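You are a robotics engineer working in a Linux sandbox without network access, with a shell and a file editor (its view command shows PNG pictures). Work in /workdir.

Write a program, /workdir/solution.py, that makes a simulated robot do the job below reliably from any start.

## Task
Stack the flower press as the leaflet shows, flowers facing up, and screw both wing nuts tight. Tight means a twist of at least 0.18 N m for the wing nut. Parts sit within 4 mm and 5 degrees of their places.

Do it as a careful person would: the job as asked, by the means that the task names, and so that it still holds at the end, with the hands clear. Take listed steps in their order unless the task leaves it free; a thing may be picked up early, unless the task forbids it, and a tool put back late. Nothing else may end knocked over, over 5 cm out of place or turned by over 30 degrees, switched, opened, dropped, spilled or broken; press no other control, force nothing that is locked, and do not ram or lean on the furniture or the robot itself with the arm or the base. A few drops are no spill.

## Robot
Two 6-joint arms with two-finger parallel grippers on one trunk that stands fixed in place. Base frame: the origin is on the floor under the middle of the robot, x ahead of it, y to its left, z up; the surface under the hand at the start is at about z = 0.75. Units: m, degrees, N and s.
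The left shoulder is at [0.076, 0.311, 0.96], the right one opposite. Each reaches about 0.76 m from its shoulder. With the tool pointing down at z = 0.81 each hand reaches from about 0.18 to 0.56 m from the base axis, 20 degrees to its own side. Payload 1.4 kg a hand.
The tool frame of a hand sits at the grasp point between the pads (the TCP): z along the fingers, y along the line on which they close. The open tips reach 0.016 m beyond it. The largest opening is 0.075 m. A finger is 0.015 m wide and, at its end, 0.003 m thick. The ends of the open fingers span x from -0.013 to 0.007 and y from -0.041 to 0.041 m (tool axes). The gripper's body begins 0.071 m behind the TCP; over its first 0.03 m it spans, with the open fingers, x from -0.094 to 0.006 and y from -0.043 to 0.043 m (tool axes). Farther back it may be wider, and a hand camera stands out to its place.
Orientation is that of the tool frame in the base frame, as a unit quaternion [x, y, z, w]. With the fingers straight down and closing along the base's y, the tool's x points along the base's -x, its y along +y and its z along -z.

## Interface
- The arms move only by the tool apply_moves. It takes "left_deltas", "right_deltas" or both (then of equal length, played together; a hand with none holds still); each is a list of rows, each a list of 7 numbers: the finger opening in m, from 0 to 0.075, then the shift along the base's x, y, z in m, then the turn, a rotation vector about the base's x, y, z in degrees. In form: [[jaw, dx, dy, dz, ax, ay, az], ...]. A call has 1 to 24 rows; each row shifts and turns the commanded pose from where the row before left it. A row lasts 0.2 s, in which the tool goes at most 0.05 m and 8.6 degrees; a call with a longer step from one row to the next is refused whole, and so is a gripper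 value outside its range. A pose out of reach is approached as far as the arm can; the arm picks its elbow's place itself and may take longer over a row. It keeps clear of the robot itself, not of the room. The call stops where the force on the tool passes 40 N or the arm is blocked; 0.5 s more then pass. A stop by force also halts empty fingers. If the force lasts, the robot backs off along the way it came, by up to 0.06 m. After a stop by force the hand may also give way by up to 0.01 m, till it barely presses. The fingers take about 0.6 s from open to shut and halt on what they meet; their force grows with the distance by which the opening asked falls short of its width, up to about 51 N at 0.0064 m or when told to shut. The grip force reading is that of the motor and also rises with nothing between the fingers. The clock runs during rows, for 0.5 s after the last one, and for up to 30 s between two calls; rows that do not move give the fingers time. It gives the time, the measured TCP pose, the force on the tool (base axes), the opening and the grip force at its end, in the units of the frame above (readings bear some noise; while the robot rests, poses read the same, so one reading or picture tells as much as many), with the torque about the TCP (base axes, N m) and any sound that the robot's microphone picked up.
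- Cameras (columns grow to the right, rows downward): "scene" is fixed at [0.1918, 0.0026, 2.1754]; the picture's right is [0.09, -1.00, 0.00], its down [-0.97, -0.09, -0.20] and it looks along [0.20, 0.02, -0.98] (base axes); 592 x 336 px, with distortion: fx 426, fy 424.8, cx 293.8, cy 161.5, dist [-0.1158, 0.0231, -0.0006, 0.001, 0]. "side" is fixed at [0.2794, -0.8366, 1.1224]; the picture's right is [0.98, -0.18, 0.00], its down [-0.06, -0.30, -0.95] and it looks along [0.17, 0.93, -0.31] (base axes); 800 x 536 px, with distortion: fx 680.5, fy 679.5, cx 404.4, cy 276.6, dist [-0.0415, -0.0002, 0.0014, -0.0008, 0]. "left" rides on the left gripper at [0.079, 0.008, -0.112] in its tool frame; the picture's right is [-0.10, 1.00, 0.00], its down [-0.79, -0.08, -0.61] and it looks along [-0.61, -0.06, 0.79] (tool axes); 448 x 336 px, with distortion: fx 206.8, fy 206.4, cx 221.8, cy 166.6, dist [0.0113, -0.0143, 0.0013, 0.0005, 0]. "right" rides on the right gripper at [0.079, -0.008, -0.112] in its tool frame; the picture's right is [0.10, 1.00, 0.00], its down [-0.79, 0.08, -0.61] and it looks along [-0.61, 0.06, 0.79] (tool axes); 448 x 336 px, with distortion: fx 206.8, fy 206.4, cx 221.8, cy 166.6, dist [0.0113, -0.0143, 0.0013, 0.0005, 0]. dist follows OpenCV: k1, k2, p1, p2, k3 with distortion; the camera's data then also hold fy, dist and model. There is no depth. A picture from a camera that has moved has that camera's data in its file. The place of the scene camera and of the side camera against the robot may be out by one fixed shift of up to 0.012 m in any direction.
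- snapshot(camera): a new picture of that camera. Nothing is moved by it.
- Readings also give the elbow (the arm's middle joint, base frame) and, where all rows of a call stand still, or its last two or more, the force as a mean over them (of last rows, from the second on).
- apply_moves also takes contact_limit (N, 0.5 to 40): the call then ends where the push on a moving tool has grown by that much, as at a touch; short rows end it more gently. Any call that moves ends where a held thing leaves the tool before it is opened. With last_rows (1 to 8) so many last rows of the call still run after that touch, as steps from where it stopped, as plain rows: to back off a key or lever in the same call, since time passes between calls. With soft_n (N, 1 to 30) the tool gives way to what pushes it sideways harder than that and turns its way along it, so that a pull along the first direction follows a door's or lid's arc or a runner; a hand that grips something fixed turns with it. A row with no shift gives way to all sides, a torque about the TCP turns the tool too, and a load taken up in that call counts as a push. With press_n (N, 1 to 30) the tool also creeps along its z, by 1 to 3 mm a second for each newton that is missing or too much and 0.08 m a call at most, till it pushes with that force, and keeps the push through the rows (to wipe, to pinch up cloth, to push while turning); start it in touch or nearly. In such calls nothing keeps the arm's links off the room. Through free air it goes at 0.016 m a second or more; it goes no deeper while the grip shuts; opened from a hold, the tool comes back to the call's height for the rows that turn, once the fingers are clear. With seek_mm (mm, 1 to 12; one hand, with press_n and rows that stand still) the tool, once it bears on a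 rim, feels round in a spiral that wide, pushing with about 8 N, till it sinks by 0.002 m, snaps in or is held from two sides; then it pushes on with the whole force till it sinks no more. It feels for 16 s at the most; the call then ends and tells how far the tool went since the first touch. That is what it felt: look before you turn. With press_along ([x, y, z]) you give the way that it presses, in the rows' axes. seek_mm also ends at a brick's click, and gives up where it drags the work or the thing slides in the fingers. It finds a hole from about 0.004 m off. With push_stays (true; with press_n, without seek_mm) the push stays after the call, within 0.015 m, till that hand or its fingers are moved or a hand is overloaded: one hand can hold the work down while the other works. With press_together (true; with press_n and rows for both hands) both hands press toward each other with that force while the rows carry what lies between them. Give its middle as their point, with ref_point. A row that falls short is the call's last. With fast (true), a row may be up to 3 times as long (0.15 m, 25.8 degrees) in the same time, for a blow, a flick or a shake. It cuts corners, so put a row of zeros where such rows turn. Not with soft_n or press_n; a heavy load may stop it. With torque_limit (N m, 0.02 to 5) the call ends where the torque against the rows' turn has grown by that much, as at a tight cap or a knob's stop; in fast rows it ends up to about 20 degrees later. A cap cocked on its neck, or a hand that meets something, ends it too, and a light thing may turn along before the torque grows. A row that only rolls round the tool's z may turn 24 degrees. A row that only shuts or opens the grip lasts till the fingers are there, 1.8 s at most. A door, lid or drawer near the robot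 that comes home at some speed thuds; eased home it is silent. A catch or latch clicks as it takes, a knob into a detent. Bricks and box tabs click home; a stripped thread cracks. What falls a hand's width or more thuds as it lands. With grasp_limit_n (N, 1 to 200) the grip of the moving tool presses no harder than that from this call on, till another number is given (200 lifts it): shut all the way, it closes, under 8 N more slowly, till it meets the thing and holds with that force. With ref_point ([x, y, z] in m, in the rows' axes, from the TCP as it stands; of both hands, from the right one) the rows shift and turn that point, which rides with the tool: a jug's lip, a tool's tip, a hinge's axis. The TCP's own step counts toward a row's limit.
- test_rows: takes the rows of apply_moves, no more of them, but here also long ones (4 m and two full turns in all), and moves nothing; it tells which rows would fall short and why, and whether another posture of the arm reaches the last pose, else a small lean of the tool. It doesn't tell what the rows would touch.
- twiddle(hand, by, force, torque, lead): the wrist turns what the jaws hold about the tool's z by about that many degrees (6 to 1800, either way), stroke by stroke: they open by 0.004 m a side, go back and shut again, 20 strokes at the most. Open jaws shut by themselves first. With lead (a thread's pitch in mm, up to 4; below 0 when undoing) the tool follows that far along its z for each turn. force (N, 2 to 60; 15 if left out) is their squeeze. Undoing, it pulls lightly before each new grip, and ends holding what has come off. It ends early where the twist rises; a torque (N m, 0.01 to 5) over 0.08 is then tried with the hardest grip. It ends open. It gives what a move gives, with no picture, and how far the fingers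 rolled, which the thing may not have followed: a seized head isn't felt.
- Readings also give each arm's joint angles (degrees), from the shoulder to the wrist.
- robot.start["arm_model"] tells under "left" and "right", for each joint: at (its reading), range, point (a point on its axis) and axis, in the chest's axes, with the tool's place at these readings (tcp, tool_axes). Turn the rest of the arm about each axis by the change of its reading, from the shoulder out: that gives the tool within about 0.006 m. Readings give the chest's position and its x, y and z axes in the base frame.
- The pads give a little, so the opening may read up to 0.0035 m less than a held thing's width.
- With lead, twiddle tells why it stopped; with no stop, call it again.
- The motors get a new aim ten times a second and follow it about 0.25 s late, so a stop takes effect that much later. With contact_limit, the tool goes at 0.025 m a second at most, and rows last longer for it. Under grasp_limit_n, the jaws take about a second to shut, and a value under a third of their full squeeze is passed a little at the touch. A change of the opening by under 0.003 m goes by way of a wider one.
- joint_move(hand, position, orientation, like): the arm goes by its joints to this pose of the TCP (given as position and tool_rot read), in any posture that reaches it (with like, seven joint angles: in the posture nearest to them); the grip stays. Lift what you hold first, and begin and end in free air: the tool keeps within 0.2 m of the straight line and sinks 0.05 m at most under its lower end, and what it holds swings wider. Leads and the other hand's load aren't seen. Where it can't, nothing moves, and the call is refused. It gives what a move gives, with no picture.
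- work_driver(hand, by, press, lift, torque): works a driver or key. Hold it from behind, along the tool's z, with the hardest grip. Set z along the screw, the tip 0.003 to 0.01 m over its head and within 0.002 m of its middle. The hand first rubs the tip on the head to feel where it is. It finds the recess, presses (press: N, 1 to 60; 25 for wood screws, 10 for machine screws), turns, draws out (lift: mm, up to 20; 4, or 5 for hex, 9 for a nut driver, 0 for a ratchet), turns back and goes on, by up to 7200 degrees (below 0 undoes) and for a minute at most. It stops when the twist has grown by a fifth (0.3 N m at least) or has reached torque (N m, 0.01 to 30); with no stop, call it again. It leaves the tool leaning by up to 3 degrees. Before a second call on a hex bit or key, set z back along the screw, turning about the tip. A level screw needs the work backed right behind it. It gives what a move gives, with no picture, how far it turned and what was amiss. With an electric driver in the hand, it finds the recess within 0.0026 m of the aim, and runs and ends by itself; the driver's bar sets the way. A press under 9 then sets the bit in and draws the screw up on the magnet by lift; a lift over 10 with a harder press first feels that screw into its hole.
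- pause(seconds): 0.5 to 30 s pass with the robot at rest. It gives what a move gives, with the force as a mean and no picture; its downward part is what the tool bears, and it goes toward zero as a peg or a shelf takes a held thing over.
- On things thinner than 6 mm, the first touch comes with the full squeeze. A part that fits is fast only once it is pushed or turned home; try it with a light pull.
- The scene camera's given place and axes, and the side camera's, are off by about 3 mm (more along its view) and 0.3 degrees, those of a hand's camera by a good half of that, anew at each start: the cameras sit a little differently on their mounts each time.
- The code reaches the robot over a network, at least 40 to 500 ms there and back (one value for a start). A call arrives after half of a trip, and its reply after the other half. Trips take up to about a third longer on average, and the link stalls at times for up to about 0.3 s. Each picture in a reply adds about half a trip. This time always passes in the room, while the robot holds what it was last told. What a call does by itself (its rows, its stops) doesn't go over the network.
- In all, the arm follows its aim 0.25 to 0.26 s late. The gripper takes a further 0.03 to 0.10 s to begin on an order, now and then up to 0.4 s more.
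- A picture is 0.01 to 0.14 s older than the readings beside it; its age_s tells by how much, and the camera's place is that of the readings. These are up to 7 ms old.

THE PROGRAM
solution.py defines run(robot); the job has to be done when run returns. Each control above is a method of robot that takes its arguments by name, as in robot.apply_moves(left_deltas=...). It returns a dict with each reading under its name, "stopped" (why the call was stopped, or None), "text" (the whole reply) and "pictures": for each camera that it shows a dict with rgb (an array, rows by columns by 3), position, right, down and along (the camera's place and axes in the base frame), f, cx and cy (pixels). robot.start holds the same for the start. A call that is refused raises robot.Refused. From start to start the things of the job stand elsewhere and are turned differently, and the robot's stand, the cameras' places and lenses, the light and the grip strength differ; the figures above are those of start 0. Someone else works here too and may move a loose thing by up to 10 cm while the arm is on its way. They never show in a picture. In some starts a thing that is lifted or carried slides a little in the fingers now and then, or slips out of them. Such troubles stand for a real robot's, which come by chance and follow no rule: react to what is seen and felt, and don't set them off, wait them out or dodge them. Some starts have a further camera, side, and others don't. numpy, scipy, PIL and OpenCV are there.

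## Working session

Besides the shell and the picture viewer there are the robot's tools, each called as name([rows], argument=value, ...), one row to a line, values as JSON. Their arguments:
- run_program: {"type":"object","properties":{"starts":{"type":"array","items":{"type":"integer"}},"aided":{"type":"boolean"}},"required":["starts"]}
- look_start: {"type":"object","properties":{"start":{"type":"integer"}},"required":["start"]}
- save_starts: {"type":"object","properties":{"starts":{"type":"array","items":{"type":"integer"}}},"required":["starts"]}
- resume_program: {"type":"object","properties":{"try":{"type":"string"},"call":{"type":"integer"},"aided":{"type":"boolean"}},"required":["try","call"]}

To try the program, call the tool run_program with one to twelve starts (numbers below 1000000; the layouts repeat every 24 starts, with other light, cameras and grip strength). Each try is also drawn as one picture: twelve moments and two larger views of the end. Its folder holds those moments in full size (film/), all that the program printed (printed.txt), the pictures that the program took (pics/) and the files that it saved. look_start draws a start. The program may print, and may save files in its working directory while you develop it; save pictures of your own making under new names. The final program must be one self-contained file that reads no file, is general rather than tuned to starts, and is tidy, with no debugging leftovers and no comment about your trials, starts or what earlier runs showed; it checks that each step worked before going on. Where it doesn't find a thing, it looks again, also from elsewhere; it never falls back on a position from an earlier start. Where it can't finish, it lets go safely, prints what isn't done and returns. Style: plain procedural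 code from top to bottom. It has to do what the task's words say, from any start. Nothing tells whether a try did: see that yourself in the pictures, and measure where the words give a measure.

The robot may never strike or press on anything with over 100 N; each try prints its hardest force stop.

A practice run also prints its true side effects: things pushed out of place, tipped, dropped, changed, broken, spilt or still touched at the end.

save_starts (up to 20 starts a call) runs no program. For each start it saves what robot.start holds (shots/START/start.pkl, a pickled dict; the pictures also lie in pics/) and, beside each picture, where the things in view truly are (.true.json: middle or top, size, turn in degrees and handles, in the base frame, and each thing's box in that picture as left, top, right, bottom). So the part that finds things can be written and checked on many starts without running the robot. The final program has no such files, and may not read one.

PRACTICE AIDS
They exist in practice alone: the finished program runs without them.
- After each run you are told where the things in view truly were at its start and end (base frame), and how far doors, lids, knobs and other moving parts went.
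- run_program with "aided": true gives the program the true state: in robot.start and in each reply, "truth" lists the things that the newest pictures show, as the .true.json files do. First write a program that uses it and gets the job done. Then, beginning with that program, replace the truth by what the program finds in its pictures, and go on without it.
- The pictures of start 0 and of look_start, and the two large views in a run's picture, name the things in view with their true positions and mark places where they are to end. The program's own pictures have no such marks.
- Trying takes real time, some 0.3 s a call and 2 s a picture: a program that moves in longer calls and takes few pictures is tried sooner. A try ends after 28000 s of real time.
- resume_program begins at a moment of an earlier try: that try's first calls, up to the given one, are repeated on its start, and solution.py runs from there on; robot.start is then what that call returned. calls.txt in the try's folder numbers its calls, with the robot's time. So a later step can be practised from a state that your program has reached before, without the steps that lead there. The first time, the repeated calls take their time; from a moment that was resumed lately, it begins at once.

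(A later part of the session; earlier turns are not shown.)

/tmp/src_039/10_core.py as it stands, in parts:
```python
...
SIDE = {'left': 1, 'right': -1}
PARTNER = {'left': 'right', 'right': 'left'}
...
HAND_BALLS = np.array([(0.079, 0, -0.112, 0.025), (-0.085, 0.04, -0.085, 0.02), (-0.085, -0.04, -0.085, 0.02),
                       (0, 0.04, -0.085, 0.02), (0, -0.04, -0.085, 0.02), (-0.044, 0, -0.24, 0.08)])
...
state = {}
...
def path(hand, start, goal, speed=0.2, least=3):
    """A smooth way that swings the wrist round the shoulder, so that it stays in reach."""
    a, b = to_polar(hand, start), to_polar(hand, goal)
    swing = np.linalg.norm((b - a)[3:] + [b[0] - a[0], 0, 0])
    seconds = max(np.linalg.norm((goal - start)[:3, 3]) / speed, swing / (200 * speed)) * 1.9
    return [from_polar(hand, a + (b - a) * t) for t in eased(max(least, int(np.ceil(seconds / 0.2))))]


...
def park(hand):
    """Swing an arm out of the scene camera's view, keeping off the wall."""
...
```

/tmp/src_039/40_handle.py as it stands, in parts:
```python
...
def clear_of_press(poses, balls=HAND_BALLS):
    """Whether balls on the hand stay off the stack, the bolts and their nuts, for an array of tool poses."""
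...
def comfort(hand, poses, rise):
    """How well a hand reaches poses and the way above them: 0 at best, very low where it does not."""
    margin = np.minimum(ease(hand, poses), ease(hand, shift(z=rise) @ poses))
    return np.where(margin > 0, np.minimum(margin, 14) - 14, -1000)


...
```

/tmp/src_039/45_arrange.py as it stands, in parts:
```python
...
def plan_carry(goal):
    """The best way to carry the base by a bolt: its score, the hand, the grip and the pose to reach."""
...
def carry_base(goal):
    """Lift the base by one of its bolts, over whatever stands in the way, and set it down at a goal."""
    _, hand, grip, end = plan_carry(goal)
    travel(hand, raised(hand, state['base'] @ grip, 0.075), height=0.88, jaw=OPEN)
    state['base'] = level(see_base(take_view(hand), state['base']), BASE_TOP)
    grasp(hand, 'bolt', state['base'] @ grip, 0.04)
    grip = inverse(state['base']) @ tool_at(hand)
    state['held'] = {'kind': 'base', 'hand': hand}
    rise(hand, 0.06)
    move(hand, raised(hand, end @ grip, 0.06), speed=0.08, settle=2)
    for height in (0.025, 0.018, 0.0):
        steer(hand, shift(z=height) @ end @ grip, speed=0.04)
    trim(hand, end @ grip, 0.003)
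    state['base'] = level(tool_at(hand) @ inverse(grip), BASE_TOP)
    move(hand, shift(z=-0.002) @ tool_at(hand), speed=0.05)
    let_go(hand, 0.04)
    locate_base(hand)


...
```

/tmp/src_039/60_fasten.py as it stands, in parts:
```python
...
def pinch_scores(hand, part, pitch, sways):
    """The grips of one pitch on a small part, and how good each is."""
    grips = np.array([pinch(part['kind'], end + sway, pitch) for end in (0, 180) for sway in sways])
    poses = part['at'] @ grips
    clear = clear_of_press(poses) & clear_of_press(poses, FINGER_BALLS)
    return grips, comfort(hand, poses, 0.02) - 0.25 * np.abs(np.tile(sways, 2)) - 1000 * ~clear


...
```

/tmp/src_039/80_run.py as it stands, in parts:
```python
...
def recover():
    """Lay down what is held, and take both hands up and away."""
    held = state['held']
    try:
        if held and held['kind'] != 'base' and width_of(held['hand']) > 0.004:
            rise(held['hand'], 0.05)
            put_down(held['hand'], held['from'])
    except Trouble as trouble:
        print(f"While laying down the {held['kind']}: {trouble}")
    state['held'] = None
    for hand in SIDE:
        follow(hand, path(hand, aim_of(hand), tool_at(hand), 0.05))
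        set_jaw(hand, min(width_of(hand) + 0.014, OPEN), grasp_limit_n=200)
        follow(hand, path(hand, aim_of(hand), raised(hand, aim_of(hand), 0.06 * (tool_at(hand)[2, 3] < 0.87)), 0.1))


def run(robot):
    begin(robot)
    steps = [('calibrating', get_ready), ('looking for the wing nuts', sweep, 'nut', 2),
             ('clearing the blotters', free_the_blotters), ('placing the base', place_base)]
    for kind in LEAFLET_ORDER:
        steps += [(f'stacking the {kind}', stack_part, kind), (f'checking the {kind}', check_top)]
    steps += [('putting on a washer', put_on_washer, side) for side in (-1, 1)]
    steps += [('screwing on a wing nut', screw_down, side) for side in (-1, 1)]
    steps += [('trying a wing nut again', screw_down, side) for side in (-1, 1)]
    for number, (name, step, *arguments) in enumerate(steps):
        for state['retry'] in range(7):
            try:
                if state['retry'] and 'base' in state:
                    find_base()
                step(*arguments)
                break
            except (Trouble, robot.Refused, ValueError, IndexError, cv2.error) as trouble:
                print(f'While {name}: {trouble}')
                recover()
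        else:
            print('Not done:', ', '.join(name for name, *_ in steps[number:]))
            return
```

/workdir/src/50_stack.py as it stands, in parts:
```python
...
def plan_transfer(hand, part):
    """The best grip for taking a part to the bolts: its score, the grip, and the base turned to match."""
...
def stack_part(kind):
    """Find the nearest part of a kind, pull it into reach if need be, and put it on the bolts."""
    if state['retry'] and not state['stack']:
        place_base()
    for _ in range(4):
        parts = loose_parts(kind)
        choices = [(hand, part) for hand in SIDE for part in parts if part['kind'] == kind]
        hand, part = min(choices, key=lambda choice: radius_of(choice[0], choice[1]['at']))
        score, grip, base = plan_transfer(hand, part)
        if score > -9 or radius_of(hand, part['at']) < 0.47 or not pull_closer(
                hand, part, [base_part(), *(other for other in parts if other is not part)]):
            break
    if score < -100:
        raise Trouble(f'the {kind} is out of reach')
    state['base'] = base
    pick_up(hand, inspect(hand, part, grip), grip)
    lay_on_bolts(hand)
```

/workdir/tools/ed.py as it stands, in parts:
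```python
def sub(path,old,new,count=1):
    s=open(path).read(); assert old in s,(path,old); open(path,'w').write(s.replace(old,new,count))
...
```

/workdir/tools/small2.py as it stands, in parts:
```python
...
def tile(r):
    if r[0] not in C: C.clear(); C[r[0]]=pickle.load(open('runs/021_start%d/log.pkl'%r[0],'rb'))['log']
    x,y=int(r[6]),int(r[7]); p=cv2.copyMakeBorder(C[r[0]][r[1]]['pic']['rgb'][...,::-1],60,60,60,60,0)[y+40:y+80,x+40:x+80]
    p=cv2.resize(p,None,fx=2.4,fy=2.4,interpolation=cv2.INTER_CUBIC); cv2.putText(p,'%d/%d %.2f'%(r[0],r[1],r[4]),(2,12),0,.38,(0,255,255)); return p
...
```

```bash
cd /workdir; cat tools/calls.py | head -20; python3 tools/calls.py 039_start48 140 162 | cut -c1-210; python3 tools/calls.py 039_start48 1050 1059 | cut -c1-210;  python3 tools/calls.py 039_start50 844 850 | cut -c1-210; python3 tools/calls.py 039_start50 891 899 | cut -c1-210; grep touch runs/039_start50/say.txt | cut -c1-120 | head -20
```

```text
# calls.py run lo hi : list calls
import sys; sys.path.insert(0,'/workdir/tools')
from dev import *
exec(source())
run,lo,hi=sys.argv[1],int(sys.argv[2]),int(sys.argv[3]); R=Rep(globals(),run)
C=pickle.load(open(f'/workdir/runs/{run}/log.pkl','rb'))['calls']
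for c in C:
    if not lo<=c['call']<=hi: continue
    h='left' if 'left_deltas' in c['k'] else 'right'; state['reply']=c['r']; state['errors']=c['errors']; state['shift']={k:arm_shift(k,state['errors'][k]) for k in SIDE}
    t=tool_at(h); a=true_pose(h,c['cmd'][h]); rows=c['k'].get(h+'_deltas',[])
    print(c['call'],h[0],'/'.join(n for n in c['by'] if n not in('follow','move','f','g','<lambda>'))[:40],len(rows),'tool',(t[:3,3]*1000).round(1),'tipz %.1f'%(1000*apply(t,(0,0,TIP))[2]),'aim-tool',((a-t)[:3,3]*1000).round(1),'yaw %.1f'%yaw_of(t),to_polar(h,t)[4:].round(1),'w %.4f'%width_of(h),'F',c['r'][h+'_wrist_force'],c['r']['stopped'] or '')
140 r carry_base/place_base/run/run 24 tool [472.1 -60.4 838.9] tipz 823.4 aim-tool [2.7 4.7 6.9] yaw 116.1 [14.4  1.4] w 0.0049 F [-2.6, -0.2, -2.2] 
141 r carry_base/place_base/run/run 6 tool [472.  -60.7 838.9] tipz 823.4 aim-tool [2.7 5.  7. ] yaw 116.8 [14.6  1.4] w 0.0049 F [-1.0, 0.8, -2.4] 
142 r steer/carry_base/place_base/run 8 tool [474.  -56.6 812.5] tipz 797.1 aim-tool [3.5 5.8 5.3] yaw 117.1 [15.2  0.3] w 0.0049 F [0.0, -0.9, -2.2] 
143 r steer/carry_base/place_base/run 4 tool [474.8 -55.7 803.5] tipz 788.0 aim-tool [3.4 5.8 5.7] yaw 117.0 [15.3 -0. ] w 0.0049 F [-0.9, 0.5, -1.8] 
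144 r steer/carry_base/place_base/run 6 tool [474.7 -54.5 788.3] tipz 772.9 aim-tool [3.4 4.6 3.2] yaw 117.1 [15.5 -0.2] w 0.0049 F [-4.9, -2.6, -0.4] 
145 r carry_base/place_base/run/run 3 tool [474.6 -54.4 787.1] tipz 771.7 aim-tool [ 0.1 -0.1 -0.8] yaw 117.2 [15.3 -0.2] w 0.0049 F [3.6, 1.6, -0.8] 
146 r set_jaw/let_go/carry_base/place_base/run 1 tool [474.5 -54.8 786.7] tipz 771.3 aim-tool [ 0.2  0.3 -0.4] yaw 117.2 [15.3 -0.2] w 0.0398 F [1.5, -0.5, -0.2] 
147 r rise/let_go/carry_base/place_base 7 tool [473.9 -55.  839.7] tipz 824.3 aim-tool [0.8 0.5 6.6] yaw 117.1 [15.3  0.2] w 0.0398 F [0.0, -0.4, -1.4] 
148 r travel/locate_base/carry_base/place_base 24 tool [465.1  -6.7 883.1] tipz 867.6 aim-tool [-8.1 28.  -9.4] yaw 67.0 [15.5 -0. ] w 0.0398 F [-1.6, -1.8, 0.1] 
149 r travel/locate_base/carry_base/place_base 3 tool [465.7  -5.9 882.1] tipz 866.7 aim-tool [-8.7 27.2 -8.5] yaw 66.9 [15.7 -0.1] w 0.0398 F [0.9, 0.9, 0.7] 
150 l recover/recover/run/run/<module>/_run_co 3 tool [359.2 139.9 823.1] tipz 807.1 aim-tool [ 0.2 -0.3  0.4] yaw -0.2 [ 0.1 -0.1] w 0.0277 F [1.0, -1.0, 0.5] 
151 l set_jaw/recover/recover/run/run/<module> 1 tool [359.  139.9 823.1] tipz 807.1 aim-tool [ 0.4 -0.3  0.4] yaw -0.2 [ 0.  -0.1] w 0.0420 F [-0.4, 0.1, 0.1] 
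152 l recover/recover/run/run/<module>/_run_co 6 tool [358.1 140.5 879.4] tipz 863.4 aim-tool [ 1.3 -0.9  4. ] yaw -0.3 [-0.4  0.1] w 0.0420 F [0.5, 0.0, -1.5] 
153 r recover/recover/run/run/<module>/_run_co 24 tool [474.5 -32.  886.1] tipz 870.7 aim-tool [-8.9 26.1 -4.2] yaw 94.4 [15.6 -0.4] w 0.0398 F [1.7, 1.7, -0.4] 
154 r recover/recover/run/run/<module>/_run_co 3 tool [474.1 -31.9 886.5] tipz 871.1 aim-tool [-8.5 26.  -4.6] yaw 94.7 [15.6 -0.3] w 0.0398 F [-1.5, -0.8, -0.6] 
155 r set_jaw/recover/recover/run/run/<module> 1 tool [474.2 -32.  886.5] tipz 871.1 aim-tool [-8.6 26.1 -4.6] yaw 94.7 [15.6 -0.3] w 0.0539 F [-0.6, -0.5, 0.2] 
156 r recover/recover/run/run/<module>/_run_co 3 tool [474.2 -32.  886.5] tipz 871.1 aim-tool [-8.6 26.1 -4.6] yaw 94.7 [15.6 -0.3] w 0.0539 F [-0.9, -0.3, 0.5] 
157 l travel/park/survey/find_base/run 20 tool [178.1 461.7 989.2] tipz 973.2 aim-tool [-2.   0.1  0.9] yaw 29.9 [0.3 0.1] w 0.0420 F [1.7, 0.8, 0.6] 
158 r travel/park/survey/find_base/run 24 tool [ 191.3 -489.9  992.2] tipz 976.3 aim-tool [-15.1  28.1  -2.2] yaw -1.4 [2.3 6.8] w 0.0539 F [-0.2, 1.1, -1.7] 
159 r travel/park/survey/find_base/run 4 tool [ 185.6 -488.8  993.8] tipz 978.0 aim-tool [-9.4 27.  -3.8] yaw -2.8 [2.  6.8] w 0.0539 F [0.0, 0.1, 1.0] 
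1050 r touch_down/touch_down/take_nut/screw_dow 4 tool [483.2 -48.4 811.7] tipz 795.7 aim-tool [3.  2.  0.2] yaw 72.2 [5.  0.5] w 0.0341 F [2.5, 0.7, 1.6] 
1051 r touch_down/touch_down/take_nut/screw_dow 4 tool [483.  -48.1 811.3] tipz 795.3 aim-tool [ 3.2  1.7 -5.4] yaw 72.1 [5.1 0.3] w 0.0341 F [3.5, 1.7, 4.9] 
1052 r close_on/grasp/take_nut/screw_down 4 tool [481.6 -49.7 831.9] tipz 815.9 aim-tool [3.3 1.7 8.7] yaw 72.5 [4.9 0.5] w 0.0304 F [-0.3, -0.6, -0.8] 
1053 r steer/trim/close_on/grasp/take_nut 4 tool [486.5 -46.9 844. ] tipz 828.0 aim-tool [ 1.1  0.1 -0.3] yaw 72.2 [ 6.  -0.5] w 0.0304 F [-3.4, -2.4, -0.9] 
1054 r steer/trim/close_on/grasp/take_nut 4 tool [484.5 -47.8 835.4] tipz 819.5 aim-tool [1.8 0.  1.6] yaw 72.1 [4.9 0.4] w 0.0304 F [7.0, 5.1, 1.0] 
1055 r steer/close_on/grasp/take_nut/screw_down 4 tool [482.4 -49.4 812.4] tipz 796.4 aim-tool [4.2 1.3 6.9] yaw 71.9 [4.4 0.5] w 0.0304 F [0.8, 1.2, -0.3] 
1056 r steer/trim/close_on/grasp/take_nut 4 tool [485.3 -48.3 817.9] tipz 802.0 aim-tool [3.3 1.2 4.8] yaw 71.9 [ 5.2 -0.1] w 0.0304 F [-0.7, -1.2, 0.1] 
1057 r set_jaw/close_on/grasp/take_nut/screw_do 1 tool [486.5 -47.9 821.3] tipz 805.4 aim-tool [2.2 0.8 1.4] yaw 71.8 [ 5.4 -0.5] w 0.0011 F [1.9, 0.8, 1.0] 
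1058 l recover/recover/run/run/<module>/_run_co 3 tool [176.1 463.9 985.9] tipz 969.9 aim-tool [ 0.6 -0.1  1.2] yaw 30.1 [0.3 0.5] w 0.0499 F [1.1, -1.0, 1.1] 
1059 l set_jaw/recover/recover/run/run/<module> 1 tool [175.9 464.1 985.3] tipz 969.3 aim-tool [ 0.8 -0.3  1.8] yaw 30.2 [0.3 0.5] w 0.0640 F [0.9, 0.6, 1.1] 
845 l touch_down/touch_down/pick_small/pick_sm 4 tool [640.4 118.  792.6] tipz 781.5 aim-tool [-1.6 -3.2 -4.6] yaw 34.0 [46.   0.1] w 0.0343 F [-5.9, 2.5, 1.7] 
846 l steer/trim/touch_down/touch_down/pick_sm 4 tool [638.1 114.  784. ] tipz 772.9 aim-tool [-0.7 -1.8 -2.9] yaw 33.8 [45.9  0.1] w 0.0343 F [-2.5, 2.3, 0.4] 
847 l touch_down/touch_down/pick_small/pick_sm 4 tool [639.3 113.4 780.3] tipz 769.2 aim-tool [ -1.8  -1.2 -13.2] yaw 33.7 [45.9 -0.1] w 0.0343 F [-1.4, 0.4, 2.7] 
848 l touch_down/touch_down/pick_small/pick_sm 4 tool [639.3 113.2 780. ] tipz 768.9 aim-tool [ -1.8  -1.  -18.9] yaw 33.7 [45.9 -0.1] w 0.0343 F [-0.3, 0.0, 5.9] 
849 l touch_down/touch_down/pick_small/pick_sm 4 tool [640.1 112.2 779.6] tipz 768.5 aim-tool [ -2.6   0.  -24.5] yaw 33.3 [46.  -0.2] w 0.0343 F [-3.4, 1.0, 7.3] 
850 l recover/recover/run/run/<module>/_run_co 5 tool [640.5 112.2 780.9] tipz 769.8 aim-tool [-0.4  0.  -1.3] yaw 33.2 [45.9 -0.3] w 0.0343 F [-1.2, 1.2, 0.8] 
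892 l touch_down/touch_down/pick_small/pick_sm 4 tool [641.3 116.1 791.3] tipz 780.2 aim-tool [-1.5 -0.3 -3.3] yaw 33.9 [46.  0.] w 0.0343 F [0.5, 0.2, -0.4] 
893 l steer/trim/touch_down/touch_down/pick_sm 4 tool [638.7 117.  781.4] tipz 770.3 aim-tool [-0.2 -1.5  0.7] yaw 33.9 [45.8  0.5] w 0.0343 F [1.0, -0.1, 0.3] 
894 l steer/trim/touch_down/touch_down/pick_sm 4 tool [639.7 115.7 781.6] tipz 770.5 aim-tool [-0.3 -1.2  2.6] yaw 33.9 [46.  0.] w 0.0343 F [6.6, -3.4, 0.6] 
895 l steer/trim/touch_down/touch_down/pick_sm 4 tool [638.2 116.5 780.7] tipz 769.6 aim-tool [ 1.2 -1.9  5.4] yaw 34.0 [45.8  0.3] w 0.0343 F [-2.5, 2.8, -0.7] 
896 l steer/trim/touch_down/touch_down/pick_sm 4 tool [641.9 114.7 789.8] tipz 778.7 aim-tool [-1.2 -0.7 -1.1] yaw 34.1 [46.2 -0.2] w 0.0343 F [-1.2, 0.7, 0.5] 
897 l touch_down/touch_down/pick_small/pick_sm 4 tool [641.7 114.  777.9] tipz 766.9 aim-tool [-1.  -0.  -3.2] yaw 34.1 [46.4 -0.6] w 0.0343 F [-8.8, 6.0, 1.7] 
898 l touch_down/touch_down/pick_small/pick_sm 4 tool [642.7 114.7 774.8] tipz 763.8 aim-tool [-2.  -0.7 -6.1] yaw 34.2 [46.5 -0.7] w 0.0343 F [-0.2, -0.4, 0.4] 
899 l touch_down/touch_down/pick_small/pick_sm 4 tool [641.5 114.8 766.3] tipz 755.2 aim-tool [-0.8 -0.8 -3.6] yaw 34.2 [46.3 -0.6] w 0.0343 F [-1.2, 0.6, 1.0] 
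[504 922s] touch right excess 3.7 lag [0.8, 1.3, 17.7]
[524 957s] touch right excess -1.2 lag [1.7, 0.8, 18.3]
[547 998s] touch left excess 0.5 lag [0.7, -0.6, 14.8]
[565 1029s] touch left excess -1.0 lag [1.6, 0.0, 14.5]
[626 1146s] touch right excess 1.6 lag [1.5, 1.1, 15.2]
[646 1175s] touch right excess -1.2 lag [0.8, 1.1, 16.8]
[849 1630s] TROUBLE the fingers do not touch at the height they should
[873 1678s] TROUBLE the fingers do not touch at the height they should
[901 1731s] touch left excess 1.0 lag [1.7, 0.3, 14.0]
[919 1761s] touch left excess 1.1 lag [9.1, -5.1, 12.3]
[934 1789s] touch left excess -1.1 lag [1.0, -0.2, 11.9]
[950 1813s] touch left excess -1.2 lag [-0.5, -1.4, 12.3]
[1147 2246s] touch right excess 0.8 lag [-7.1, -1.3, 10.0]
[1182 2307s] touch left excess 1.0 lag [-1.9, 0.7, 12.9]
```

```bash
cd /workdir; cat > /tmp/e3.py <<'E'
import sys; sys.path.insert(0,'tools')
from ed import *
sub('src/45_arrange.py','''    _, hand, grip, end = plan_carry(goal)
''','''    _, hand, grip, end = plan_carry(goal)
    park(PARTNER[hand])
''')
sub('src/50_stack.py','''        score, grip, base = plan_transfer(hand, part)
''','''        score, grip, base = plan_transfer(hand, part)
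        park(PARTNER[hand])
''')
sub('src/60_fasten.py','''    return grips, comfort(hand, poses, 0.02) - 0.25 * np.abs(np.tile(sways, 2)) - 1000 * ~clear
''','''    roomy = clear_of_press(poses, HAND_BALLS + [0, 0, 0, 0.01])
    return grips, comfort(hand, poses, 0.02) - 0.25 * np.abs(np.tile(sways, 2)) - 4 * ~roomy - 1000 * ~clear
''')
sub('src/80_run.py','''    except Trouble as trouble:
        print(f"While laying''','''    except (Trouble, state['robot'].Refused) as trouble:
        print(f"While laying''')
sub('src/80_run.py','''    for number, (name, step, *arguments) in enumerate(steps):''','''    steps += [(f'taking the {hand} hand away', park, hand) for hand in SIDE]
    for number, (name, step, *arguments) in enumerate(steps):''')
E
python3 /tmp/e3.py; python3 tools/lint.py; cat src/20_vision.py
```

```text
unused []
long [] lines 2221
# ---------------------------------------------------------------- pictures

def given_pose(picture):
    pose = shift(*picture['position'])
    pose[:3, :3] = Rotation.from_matrix(np.array([picture[axis] for axis in ('right', 'down', 'along')]).T).as_matrix()
    return pose


def camera_on(hand, tool, errors=None):
    errors = state['errors'][hand] if errors is None else errors
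    return tool @ state['mount'][hand] @ twist(errors[13:19])


def project(view, points):
    local = apply(inverse(view['at']), points)
    depth = np.maximum(local[..., 2], 1e-3)
    x, y = local[..., 0] / depth, local[..., 1] / depth
    lens = view['lens']
    k1, k2, p1, p2, k3 = lens.get('dist', np.zeros(5))
    r2 = np.minimum(x * x + y * y, 2.5)
    radial = 1 + r2 * (k1 + r2 * (k2 + r2 * k3))
    u = x * radial + 2 * p1 * x * y + p2 * (r2 + 2 * x * x)
    v = y * radial + 2 * p2 * x * y + p1 * (r2 + 2 * y * y)
    return np.stack([lens['f'] * u + lens['cx'], lens.get('fy', lens['f']) * v + lens['cy']], -1)


def sample(image, pixels, border=cv2.BORDER_REPLICATE):
    grid = np.clip(pixels, -999, 9999).astype(np.float32).reshape(len(pixels), -1, 2)
    values = cv2.remap(image, grid, None, cv2.INTER_LINEAR, borderMode=border)
    return values.reshape(pixels.shape[:-1] + image.shape[2:])


def seen(view, pixels):
    return sample(view['clear'], pixels, cv2.BORDER_CONSTANT) > 0.99


def without(view, *bodies, margin=3):
    """The view, less what these convex bodies (arrays of points) hide."""
    hidden = np.zeros(view['clear'].shape, np.uint8)
    for points in bodies:
        depth = apply(inverse(view['at']), points)[:, 2] - 0.01
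        front, behind = np.flatnonzero(depth > 0), np.flatnonzero(depth <= 0)
        if not len(front):
            continue
        cuts = [(points[i] * depth[j] - points[j] * depth[i]) / (depth[j] - depth[i]) for i in front for j in behind]
        pixels = project(view, np.array([*points[front], *cuts]))
        hull = cv2.convexHull(pixels.round().astype(np.int32))
        cv2.fillPoly(hidden, [hull], 1)
        cv2.polylines(hidden, [hull], True, 1, max(1, 2 * margin - 1))
    return {**view, 'clear': view['clear'] * (1 - hidden)}


def gripper_bodies(opening):
    """The fingers and the gripper's body, as points in the tool frame."""
    finger = [(0.004, 0, 0.016), (-0.006, 0, 0.016), (0.004, 0.003, 0.016), (0.004, 0.014, -0.03),
              (0.004, 0.026, -0.064), (0.004, 0, -0.064), (-0.04, 0.003, -0.028), (-0.088, 0.008, -0.06)]
    body = [(x, y, z) for x in (0.004, -0.094) for y in (-0.045, 0.045) for z in (-0.064, -0.13)]
    return [np.array(body)] + [(np.array(finger) + [0, opening / 2, 0]) * [1, side, 1] for side in (1, -1)]


def arm_bodies(hand):
    """The links of an arm, as points in the base frame."""
    tool = tool_at(hand)
    centre = apply(tool, -WRIST_TO_TCP)
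    joints = [shoulder(hand), state['reply'][hand + '_elbow'], centre - 0.074 * tool[:3, 2], centre - [0, 0, 0.11]]
    ball = np.array(list(itertools.product((-0.04, 0.04), repeat=3)))
    links = [np.r_[ball + a, ball + b] for a, b in zip(joints, joints[1:])]
    return links + [apply(tool, body) for body in (*gripper_bodies(OPEN), ball / 2 + state['mount'][hand][:3, 3])]


def take_view(camera):
    picture = state['robot'].snapshot(camera=camera)['pictures'][camera]
    image = picture['rgb'].astype(np.float32)
    clear = np.zeros(image.shape[:2], np.float32)
    clear[2:-2, 2:-2] = 1
    view = {'camera': camera, 'image': image, 'clear': clear, 'bloom': 0.0,
            'lens': {key: picture[key] for key in ('f', 'fy', 'cx', 'cy', 'dist') if key in picture}}
    if camera not in SIDE:
        view.update(given=given_pose(picture), at=given_pose(picture) @ twist(state['scene_twist']))
        return without(view, *arm_bodies('left'), *arm_bodies('right'), margin=1)
    reading = given_pose(picture) @ inverse(state['mount'][camera])
    tool = true_pose(camera, reading)
    view.update(reading=reading, tool=tool, at=camera_on(camera, tool), bloom=state['errors'][camera][19])
    return without(view, *(apply(tool, body) for body in gripper_bodies(width_of(camera))), margin=5)


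def from_above(view, frame, size, step):
    """The picture laid on the xy plane of a frame (rows along x), and where it is valid."""
    x, y = np.meshgrid(*(np.arange(-s / 2, s / 2 + step / 2, step) for s in size), indexing='ij')
    pixels = project(view, apply(frame, np.stack([x, y, 0 * x], -1)))
    return sample(view['image'], pixels), seen(view, pixels)


# ---------------------------------------------------------------- fitting outlines

def outline(kind, step=0.005, holes=True):
    """Points round a part's top face, their outward normals, and the side (4: a hole) of each."""
    length, width, _ = SIZE[kind]
    rows = []
    for side, (nx, ny) in enumerate([(1, 0), (-1, 0), (0, 1), (0, -1)]):
        half = (width if nx else length) / 2 - 0.004
        for s in np.linspace(-half, half, int(2 * half / step * (1.5 if nx else 1)) + 1):
            rows.append((nx * length / 2 + abs(ny) * s, ny * width / 2 + abs(nx) * s, 0, nx, ny, 0, side))
    if holes and kind != 'base':
        for x, angle in itertools.product((BOLT_X, -BOLT_X), np.arange(12) * np.pi / 6):
            nx, ny = np.cos(angle), np.sin(angle)
            rows.append((x - nx * HOLE_RADIUS, -ny * HOLE_RADIUS, 0, nx, ny, 0, 4))
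    rows = np.array(rows)
    return rows[:, :3], rows[:, 3:6], rows[:, 6].astype(int)


def contrast(inside, outside, any_colour):
    """How much an edge stands out; a face counts as brighter than its visible sides and the table."""
    step = inside - outside
    brighter = step.mean(-1)
    return np.where(any_colour, np.maximum(brighter, 0.8 * np.sqrt((step ** 2).mean(-1))), brighter)


def measure_edges(view, pose, model, thickness, reach):
    """Look for each edge point up to reach pixels along its normal; a wide side face counts with both its edges.

    Gives the pixels by which the edge lies outside the model (nan where there is none), their
    derivatives by a twist of the part, and which points are in view.
    """
    local, local_normals, sides = model
    points, normals = apply(pose, local), local_normals @ pose[:3, :3].T
    pixels = project(view, points)
    moves = np.stack([project(view, points + 1e-4 * axis) - pixels for axis in pose[:3, :3].T], -1) / 1e-4
    along = np.einsum('nij,nj->ni', moves, np.cross([0, 0, 1], local_normals))
    across = np.stack([along[:, 1], -along[:, 0]], -1) / (np.linalg.norm(along, axis=1, keepdims=True) + 1e-9)
    gradient = np.einsum('ni,nij->nj', across, moves)
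    flip = np.sign((gradient * local_normals).sum(1, keepdims=True))
    across, gradient = across * flip, gradient * flip

    offsets = np.arange(-reach - 1.25, reach + 1.3, 0.5)
    image = cv2.GaussianBlur(view['image'], (0, 0), 0.5 + reach / 12)
    feet = project(view, points - thickness * pose[:3, 2])
    side_hidden = ((view['at'][:3, 3] - points) * normals).sum(1) < 0
    side_wide = (((feet - pixels) * across).sum(1) > 3.5) & (sides < 4) & (local[:, 2] == 0) & seen(view, feet)
    upper, lower = (sample(image, p[:, None] + across[:, None] * offsets[:, None]) for p in (pixels, feet))
    both = np.prod([np.maximum(contrast(p[:, :-3], p[:, 3:], True) - 3, 0) for p in (upper, lower)], axis=0) ** 0.5
    strength = contrast(upper[:, :-3], upper[:, 3:], side_hidden[:, None])
    strength = np.where(side_wide[:, None], np.maximum(strength, 0) + 0.7 * both, strength)
    middles = offsets[1:-4] + 0.75
    before, here, after = strength[:, :-2], strength[:, 1:-1], strength[:, 2:]
    peaks = (here >= before) & (here > after) & (here > 5)
    merit = np.where(peaks, np.sqrt(np.clip(here, 0, 60)) * np.exp(-0.8 * (middles / reach) ** 2), 0)
    best = np.arange(len(local)), merit.argmax(1)
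    found = middles[best[1]] + 0.25 * (before - after)[best] / np.minimum((before - 2 * here + after)[best], -1e-6)
    visible = seen(view, pixels) & seen(view, pixels + 2 * across) & seen(view, pixels - 2 * across)
    visible &= (sides < 4) | ((gradient * local_normals).sum(1) * HOLE_RADIUS > 2)
    usable = visible & (merit[best] > 0) & seen(view, pixels + across * np.clip(found, -reach, reach)[:, None])
    return np.where(usable, found - view['bloom'], np.nan), np.c_[gradient, np.cross(local, gradient)], visible


def weights_for(misses, scale):
    return np.where(np.isnan(misses), 0, 1 / (1 + (np.nan_to_num(misses) / scale) ** 2) ** 2)


def refine(view, part, freedom, reaches=(6, 4, 2.5, 2.5, 2), pivot=0.0):
    """Fit a part's pose to the edges in a view. Its 'fit' is the share of the outline that agrees.

    The freedom is that of a twist about a pivot on the part's long axis.
    """
    model = part.get('outline') or outline(part['kind'])
    prior = adjoint(shift(-pivot)).T @ np.diag(freedom ** -2.0) @ adjoint(shift(-pivot))
    pose = part['at']
    for reach in reaches:
        misses, slopes, visible = measure_edges(view, pose, model, SIZE[part['kind']][2], reach)
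        step = np.zeros(6)
        for scale in (reach, reach / 2, reach / 3):
            weighted = slopes.T * weights_for(misses - slopes @ step, scale)
            pull = prior @ untwist(inverse(part['at']) @ pose)
            step = np.linalg.solve(weighted @ slopes + prior, weighted @ np.nan_to_num(misses) - pull)
        pose = pose @ twist(step)
    agree = np.abs(np.nan_to_num(misses - slopes @ step, nan=9)) < 1
    sides = [agree[visible & (model[2] == side)] for side in range(5)]
    left = np.nan_to_num(misses - slopes @ step)
    equations = np.c_[slopes, np.ones(len(left)), left] * np.sqrt(weights_for(misses - slopes @ step, 0.7))[:, None]
    return {**part, 'at': pose, 'fit': agree.sum() / max(visible.sum(), 20), 'equations': equations,
            'sides': np.array([s.mean() if len(s) > 3 else np.nan for s in sides])}


def sound(fit, least=0.75):
    return fit['fit'] > least and not np.any(fit['sides'][:4] < 0.35)


def search(view, parts, pivot, freedom, any_colour=False):
    """The twist about a pivot that lays the outlines of the parts best on the picture."""
    points, normals = [], []
    for part in parts:
        local, local_normals, sides = part.get('outline') or outline(part['kind'], 0.012, holes=False)
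        local, local_normals = (np.r_[rows, rows[sides < 2]] for rows in (local, local_normals))
        pose = inverse(pivot) @ part['at']
        points.append(apply(pose, local))
        normals.append(local_normals @ pose[:3, :3].T)
    points, normals = np.concatenate(points), np.concatenate(normals)
    image = cv2.GaussianBlur(view['image'], (0, 0), 1.2)
    dice = np.random.default_rng(0)
    mean, deviation = np.zeros(6), np.diag(freedom)
    for gap in np.linspace(max(0.007, freedom[0]), 0.002, 12):
        tries = mean + dice.standard_normal((400, 6)) @ deviation
        turns = Rotation.from_rotvec(tries[:, 3:]).as_matrix().transpose(0, 2, 1)
        pixels = [project(view, apply(pivot, (points + side * gap * normals) @ turns + tries[:, None, :3]))
                  for side in (-1, 1)]
        inside, outside = (sample(image, p) for p in pixels)
        evidence = np.clip(contrast(inside, outside, any_colour) / 40, -0.5, 1) * (inside.max(-1) > 90)
        scores = np.where(seen(view, pixels[0]) & seen(view, pixels[1]), evidence, 0.4).sum(1)
        elite = tries[np.argsort(((tries / freedom) ** 2).sum(1) * 0.5 - scores)[:25]]
        mean = elite.mean(0)
        deviation = np.linalg.cholesky(0.85 * np.cov(elite.T) + 0.15 * deviation.T @ deviation).T
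    return pivot @ twist(mean) @ inverse(pivot)


# ---------------------------------------------------------------- the whole table

MAP_MIDDLE, MAP_SIZE, MAP_STEP = (0.54, 0.0), (0.72, 1.44), 0.002


def map_pixels(points):
    """Column and row on the map of the table."""
    return ((np.asarray(points)[..., :2] - MAP_MIDDLE + np.array(MAP_SIZE) / 2) / MAP_STEP)[..., ::-1]


def table_map(view, z):
    return from_above(view, shift(*MAP_MIDDLE, z), MAP_SIZE, MAP_STEP)


def rectangles(image, bright):
    """The likeliest places on the map for bright rectangles of the parts' sizes, best first."""
    image = cv2.GaussianBlur(image, (0, 0), 0.7)
    dx, dy = (cv2.Sobel(image, -1, axis, 1 - axis, ksize=1) for axis in (0, 1))
    tensor = np.dstack([(dx * dx).sum(2), 2 * (dx * dy).sum(2), (dy * dy).sum(2)]).reshape(-1, 3)
    solid = cv2.morphologyEx(bright.astype(np.uint8), cv2.MORPH_CLOSE, np.ones((7, 7)))
    middles = np.flatnonzero(cv2.distanceTransform(solid, cv2.DIST_L2, 3) * MAP_STEP > 0.016)[::2]
    columns, candidates = image.shape[1], []
    for kind in ('base', 'board', 'spacer'):
        points, normals, sides = outline(kind, 0.016, holes=False)
        face = face_points({'kind': kind, 'at': np.eye(4)}, (0.9, 0.65), (5, 3))
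        scores, angles = np.zeros(bright.size, np.float32), np.zeros(bright.size)
        for angle in range(0, 180, 2):
            rim, inside = ((apply(turn(angle), p)[:, :2] / MAP_STEP).round().astype(int) @ [columns, 1]
                           for p in (points, face))
            spots = middles[solid.take(middles[:, None] + inside, mode='clip').sum(1) >= len(inside) - 1]
            nx, ny, _ = apply(turn(angle), normals).T
            power = (tensor.take(spots[:, None] + rim, axis=0, mode='clip') * np.c_[nx * nx, nx * ny, ny * ny]).sum(2)
            edge = [np.sqrt(np.clip(power[:, sides == side] / 2500, 0, 1)).mean(1) for side in range(4)]
            score = 0.2 * (edge[0] + edge[1]) + 0.6 * np.sqrt(edge[2] * edge[3])
            better = score > scores[spots]
            scores[spots[better]], angles[spots[better]] = score[better], angle
        scores = scores.reshape(bright.shape)
        for row, column in np.argwhere((scores > 0.55) & (scores == cv2.dilate(scores, np.ones((7, 7))))):
            x, y = np.array([row, column]) * MAP_STEP + MAP_MIDDLE - np.array(MAP_SIZE) / 2
            pose = shift(x, y, REST_TOP + 0.003) @ turn(angles[row * columns + column])
            candidates.append({'kind': kind, 'at': pose, 'score': scores[row, column]})
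    return sorted(candidates, key=lambda candidate: -candidate['score'])


def colour_name(view, part):
    """Which blotter this is, told by its flower; 'spacer' for a plain face."""
    pixels = project(view, face_points(part, (0.72, 0.7), (48, 13)))
    colours = sample(view['image'], pixels)[seen(view, pixels)]
    if len(colours) < 300:
        return None
    paper = np.percentile(colours, 75, axis=0)
    shade = np.log((colours + 8) / (paper + 8))
    tint = shade - shade.mean(1, keepdims=True)
    petals = (np.linalg.norm(tint, axis=1) > 0.12) & (tint[:, 1] < 0.4 * np.abs(tint).max(1)) & (shade.mean(1) < -0.12)
    if petals.mean() < 0.04:
        return 'spacer'
    red, green, blue = colours[petals].mean(0)
    hue = np.degrees(np.arctan2(np.sqrt(3) * (green - blue), 2 * red - green - blue))
    return 'yellow' if hue > 16 else 'pink' if hue > -45 else 'blue'


def overlap(part, other, margin=0.0):
    return (depth_inside(other, face_points(part)) > -margin).mean()


def light_and_dark(image, valid):
    """Masks of what is bright enough to be a part, and of what is as dark as the table."""
    light = image.max(2)
    rows, columns = (slice(*sorted(map_pixels([(0.34, -0.45), (0.68, 0.45)])[:, i].astype(int))) for i in (1, 0))
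    usual = np.percentile(light[rows, columns][valid[rows, columns]], 40)
    ground = cv2.morphologyEx(cv2.blur(light, (7, 7)), cv2.MORPH_OPEN, np.ones((91, 91)))
    dark = light < 1.25 * np.clip(ground, 0.85 * usual, 1.2 * usual) + 8
    pale = cv2.morphologyEx((~dark | ~valid).astype(np.uint8), cv2.MORPH_CLOSE, np.ones((5, 5)))
    leaflet_and_walls = (cv2.morphologyEx(pale, cv2.MORPH_OPEN, np.ones((81, 81)))
                         & cv2.morphologyEx(pale & valid, cv2.MORPH_OPEN, disc(0.095))) > 0
    return ~dark & valid & ~leaflet_and_walls, dark & valid


def find_parts(view):
    """The base, the board and the plates that a view of the whole table shows."""
    image, valid = table_map(view, REST_TOP + 0.003)
    bright, dark = light_and_dark(image, valid)
    candidates = rectangles(image, bright)
    for part in candidates:
        local, normals, _ = outline(part['kind'], 0.01, holes=False)
        part['apart'] = sample(dark.astype(np.float32), map_pixels(apply(part['at'], local + 0.012 * normals))).mean()
    found = []
    for kind, least_score, least_apart in (('base', 0.72, 0.6), ('spacer', 0.85, 0.7), ('board', 0.62, 0.2),
                                           ('spacer', 0.75, 0.55)):
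        fits = []
        for part in candidates:
            if part['kind'] != kind or part['score'] < least_score or part['apart'] < least_apart:
                continue
            if any(overlap(part, other) > (0.5 if other['kind'] == 'base' else 0.75) for other in found):
                continue
            fit = refine(view, part, spread([5, 5, 0.1], [0.1, 0.1, 3]), (2, 1.5, 1.5))
            if kind == 'spacer':
                found.append(fit)
            elif kind == 'base' or colour_name(view, fit) not in BLOTTERS:
                fits.append(fit)
        if fits:
            found.append(max(fits, key=lambda fit: fit['score'] - 0.12 * np.any(fit['sides'][:2] < 0.2)))
    bare = without(view, *(corners(part) for part in found if part['kind'] == 'board'), margin=2)
    found = [{**part, 'kind': colour_name(bare, part)} if part['kind'] == 'spacer' else part for part in found]
    for part in found:
        part['covered'] = any(other['kind'] == 'board' and other is not part and overlap(other, part, 0.004) > 0
                              for other in found if part['kind'])
    return [part for part in found if part['kind']]
```

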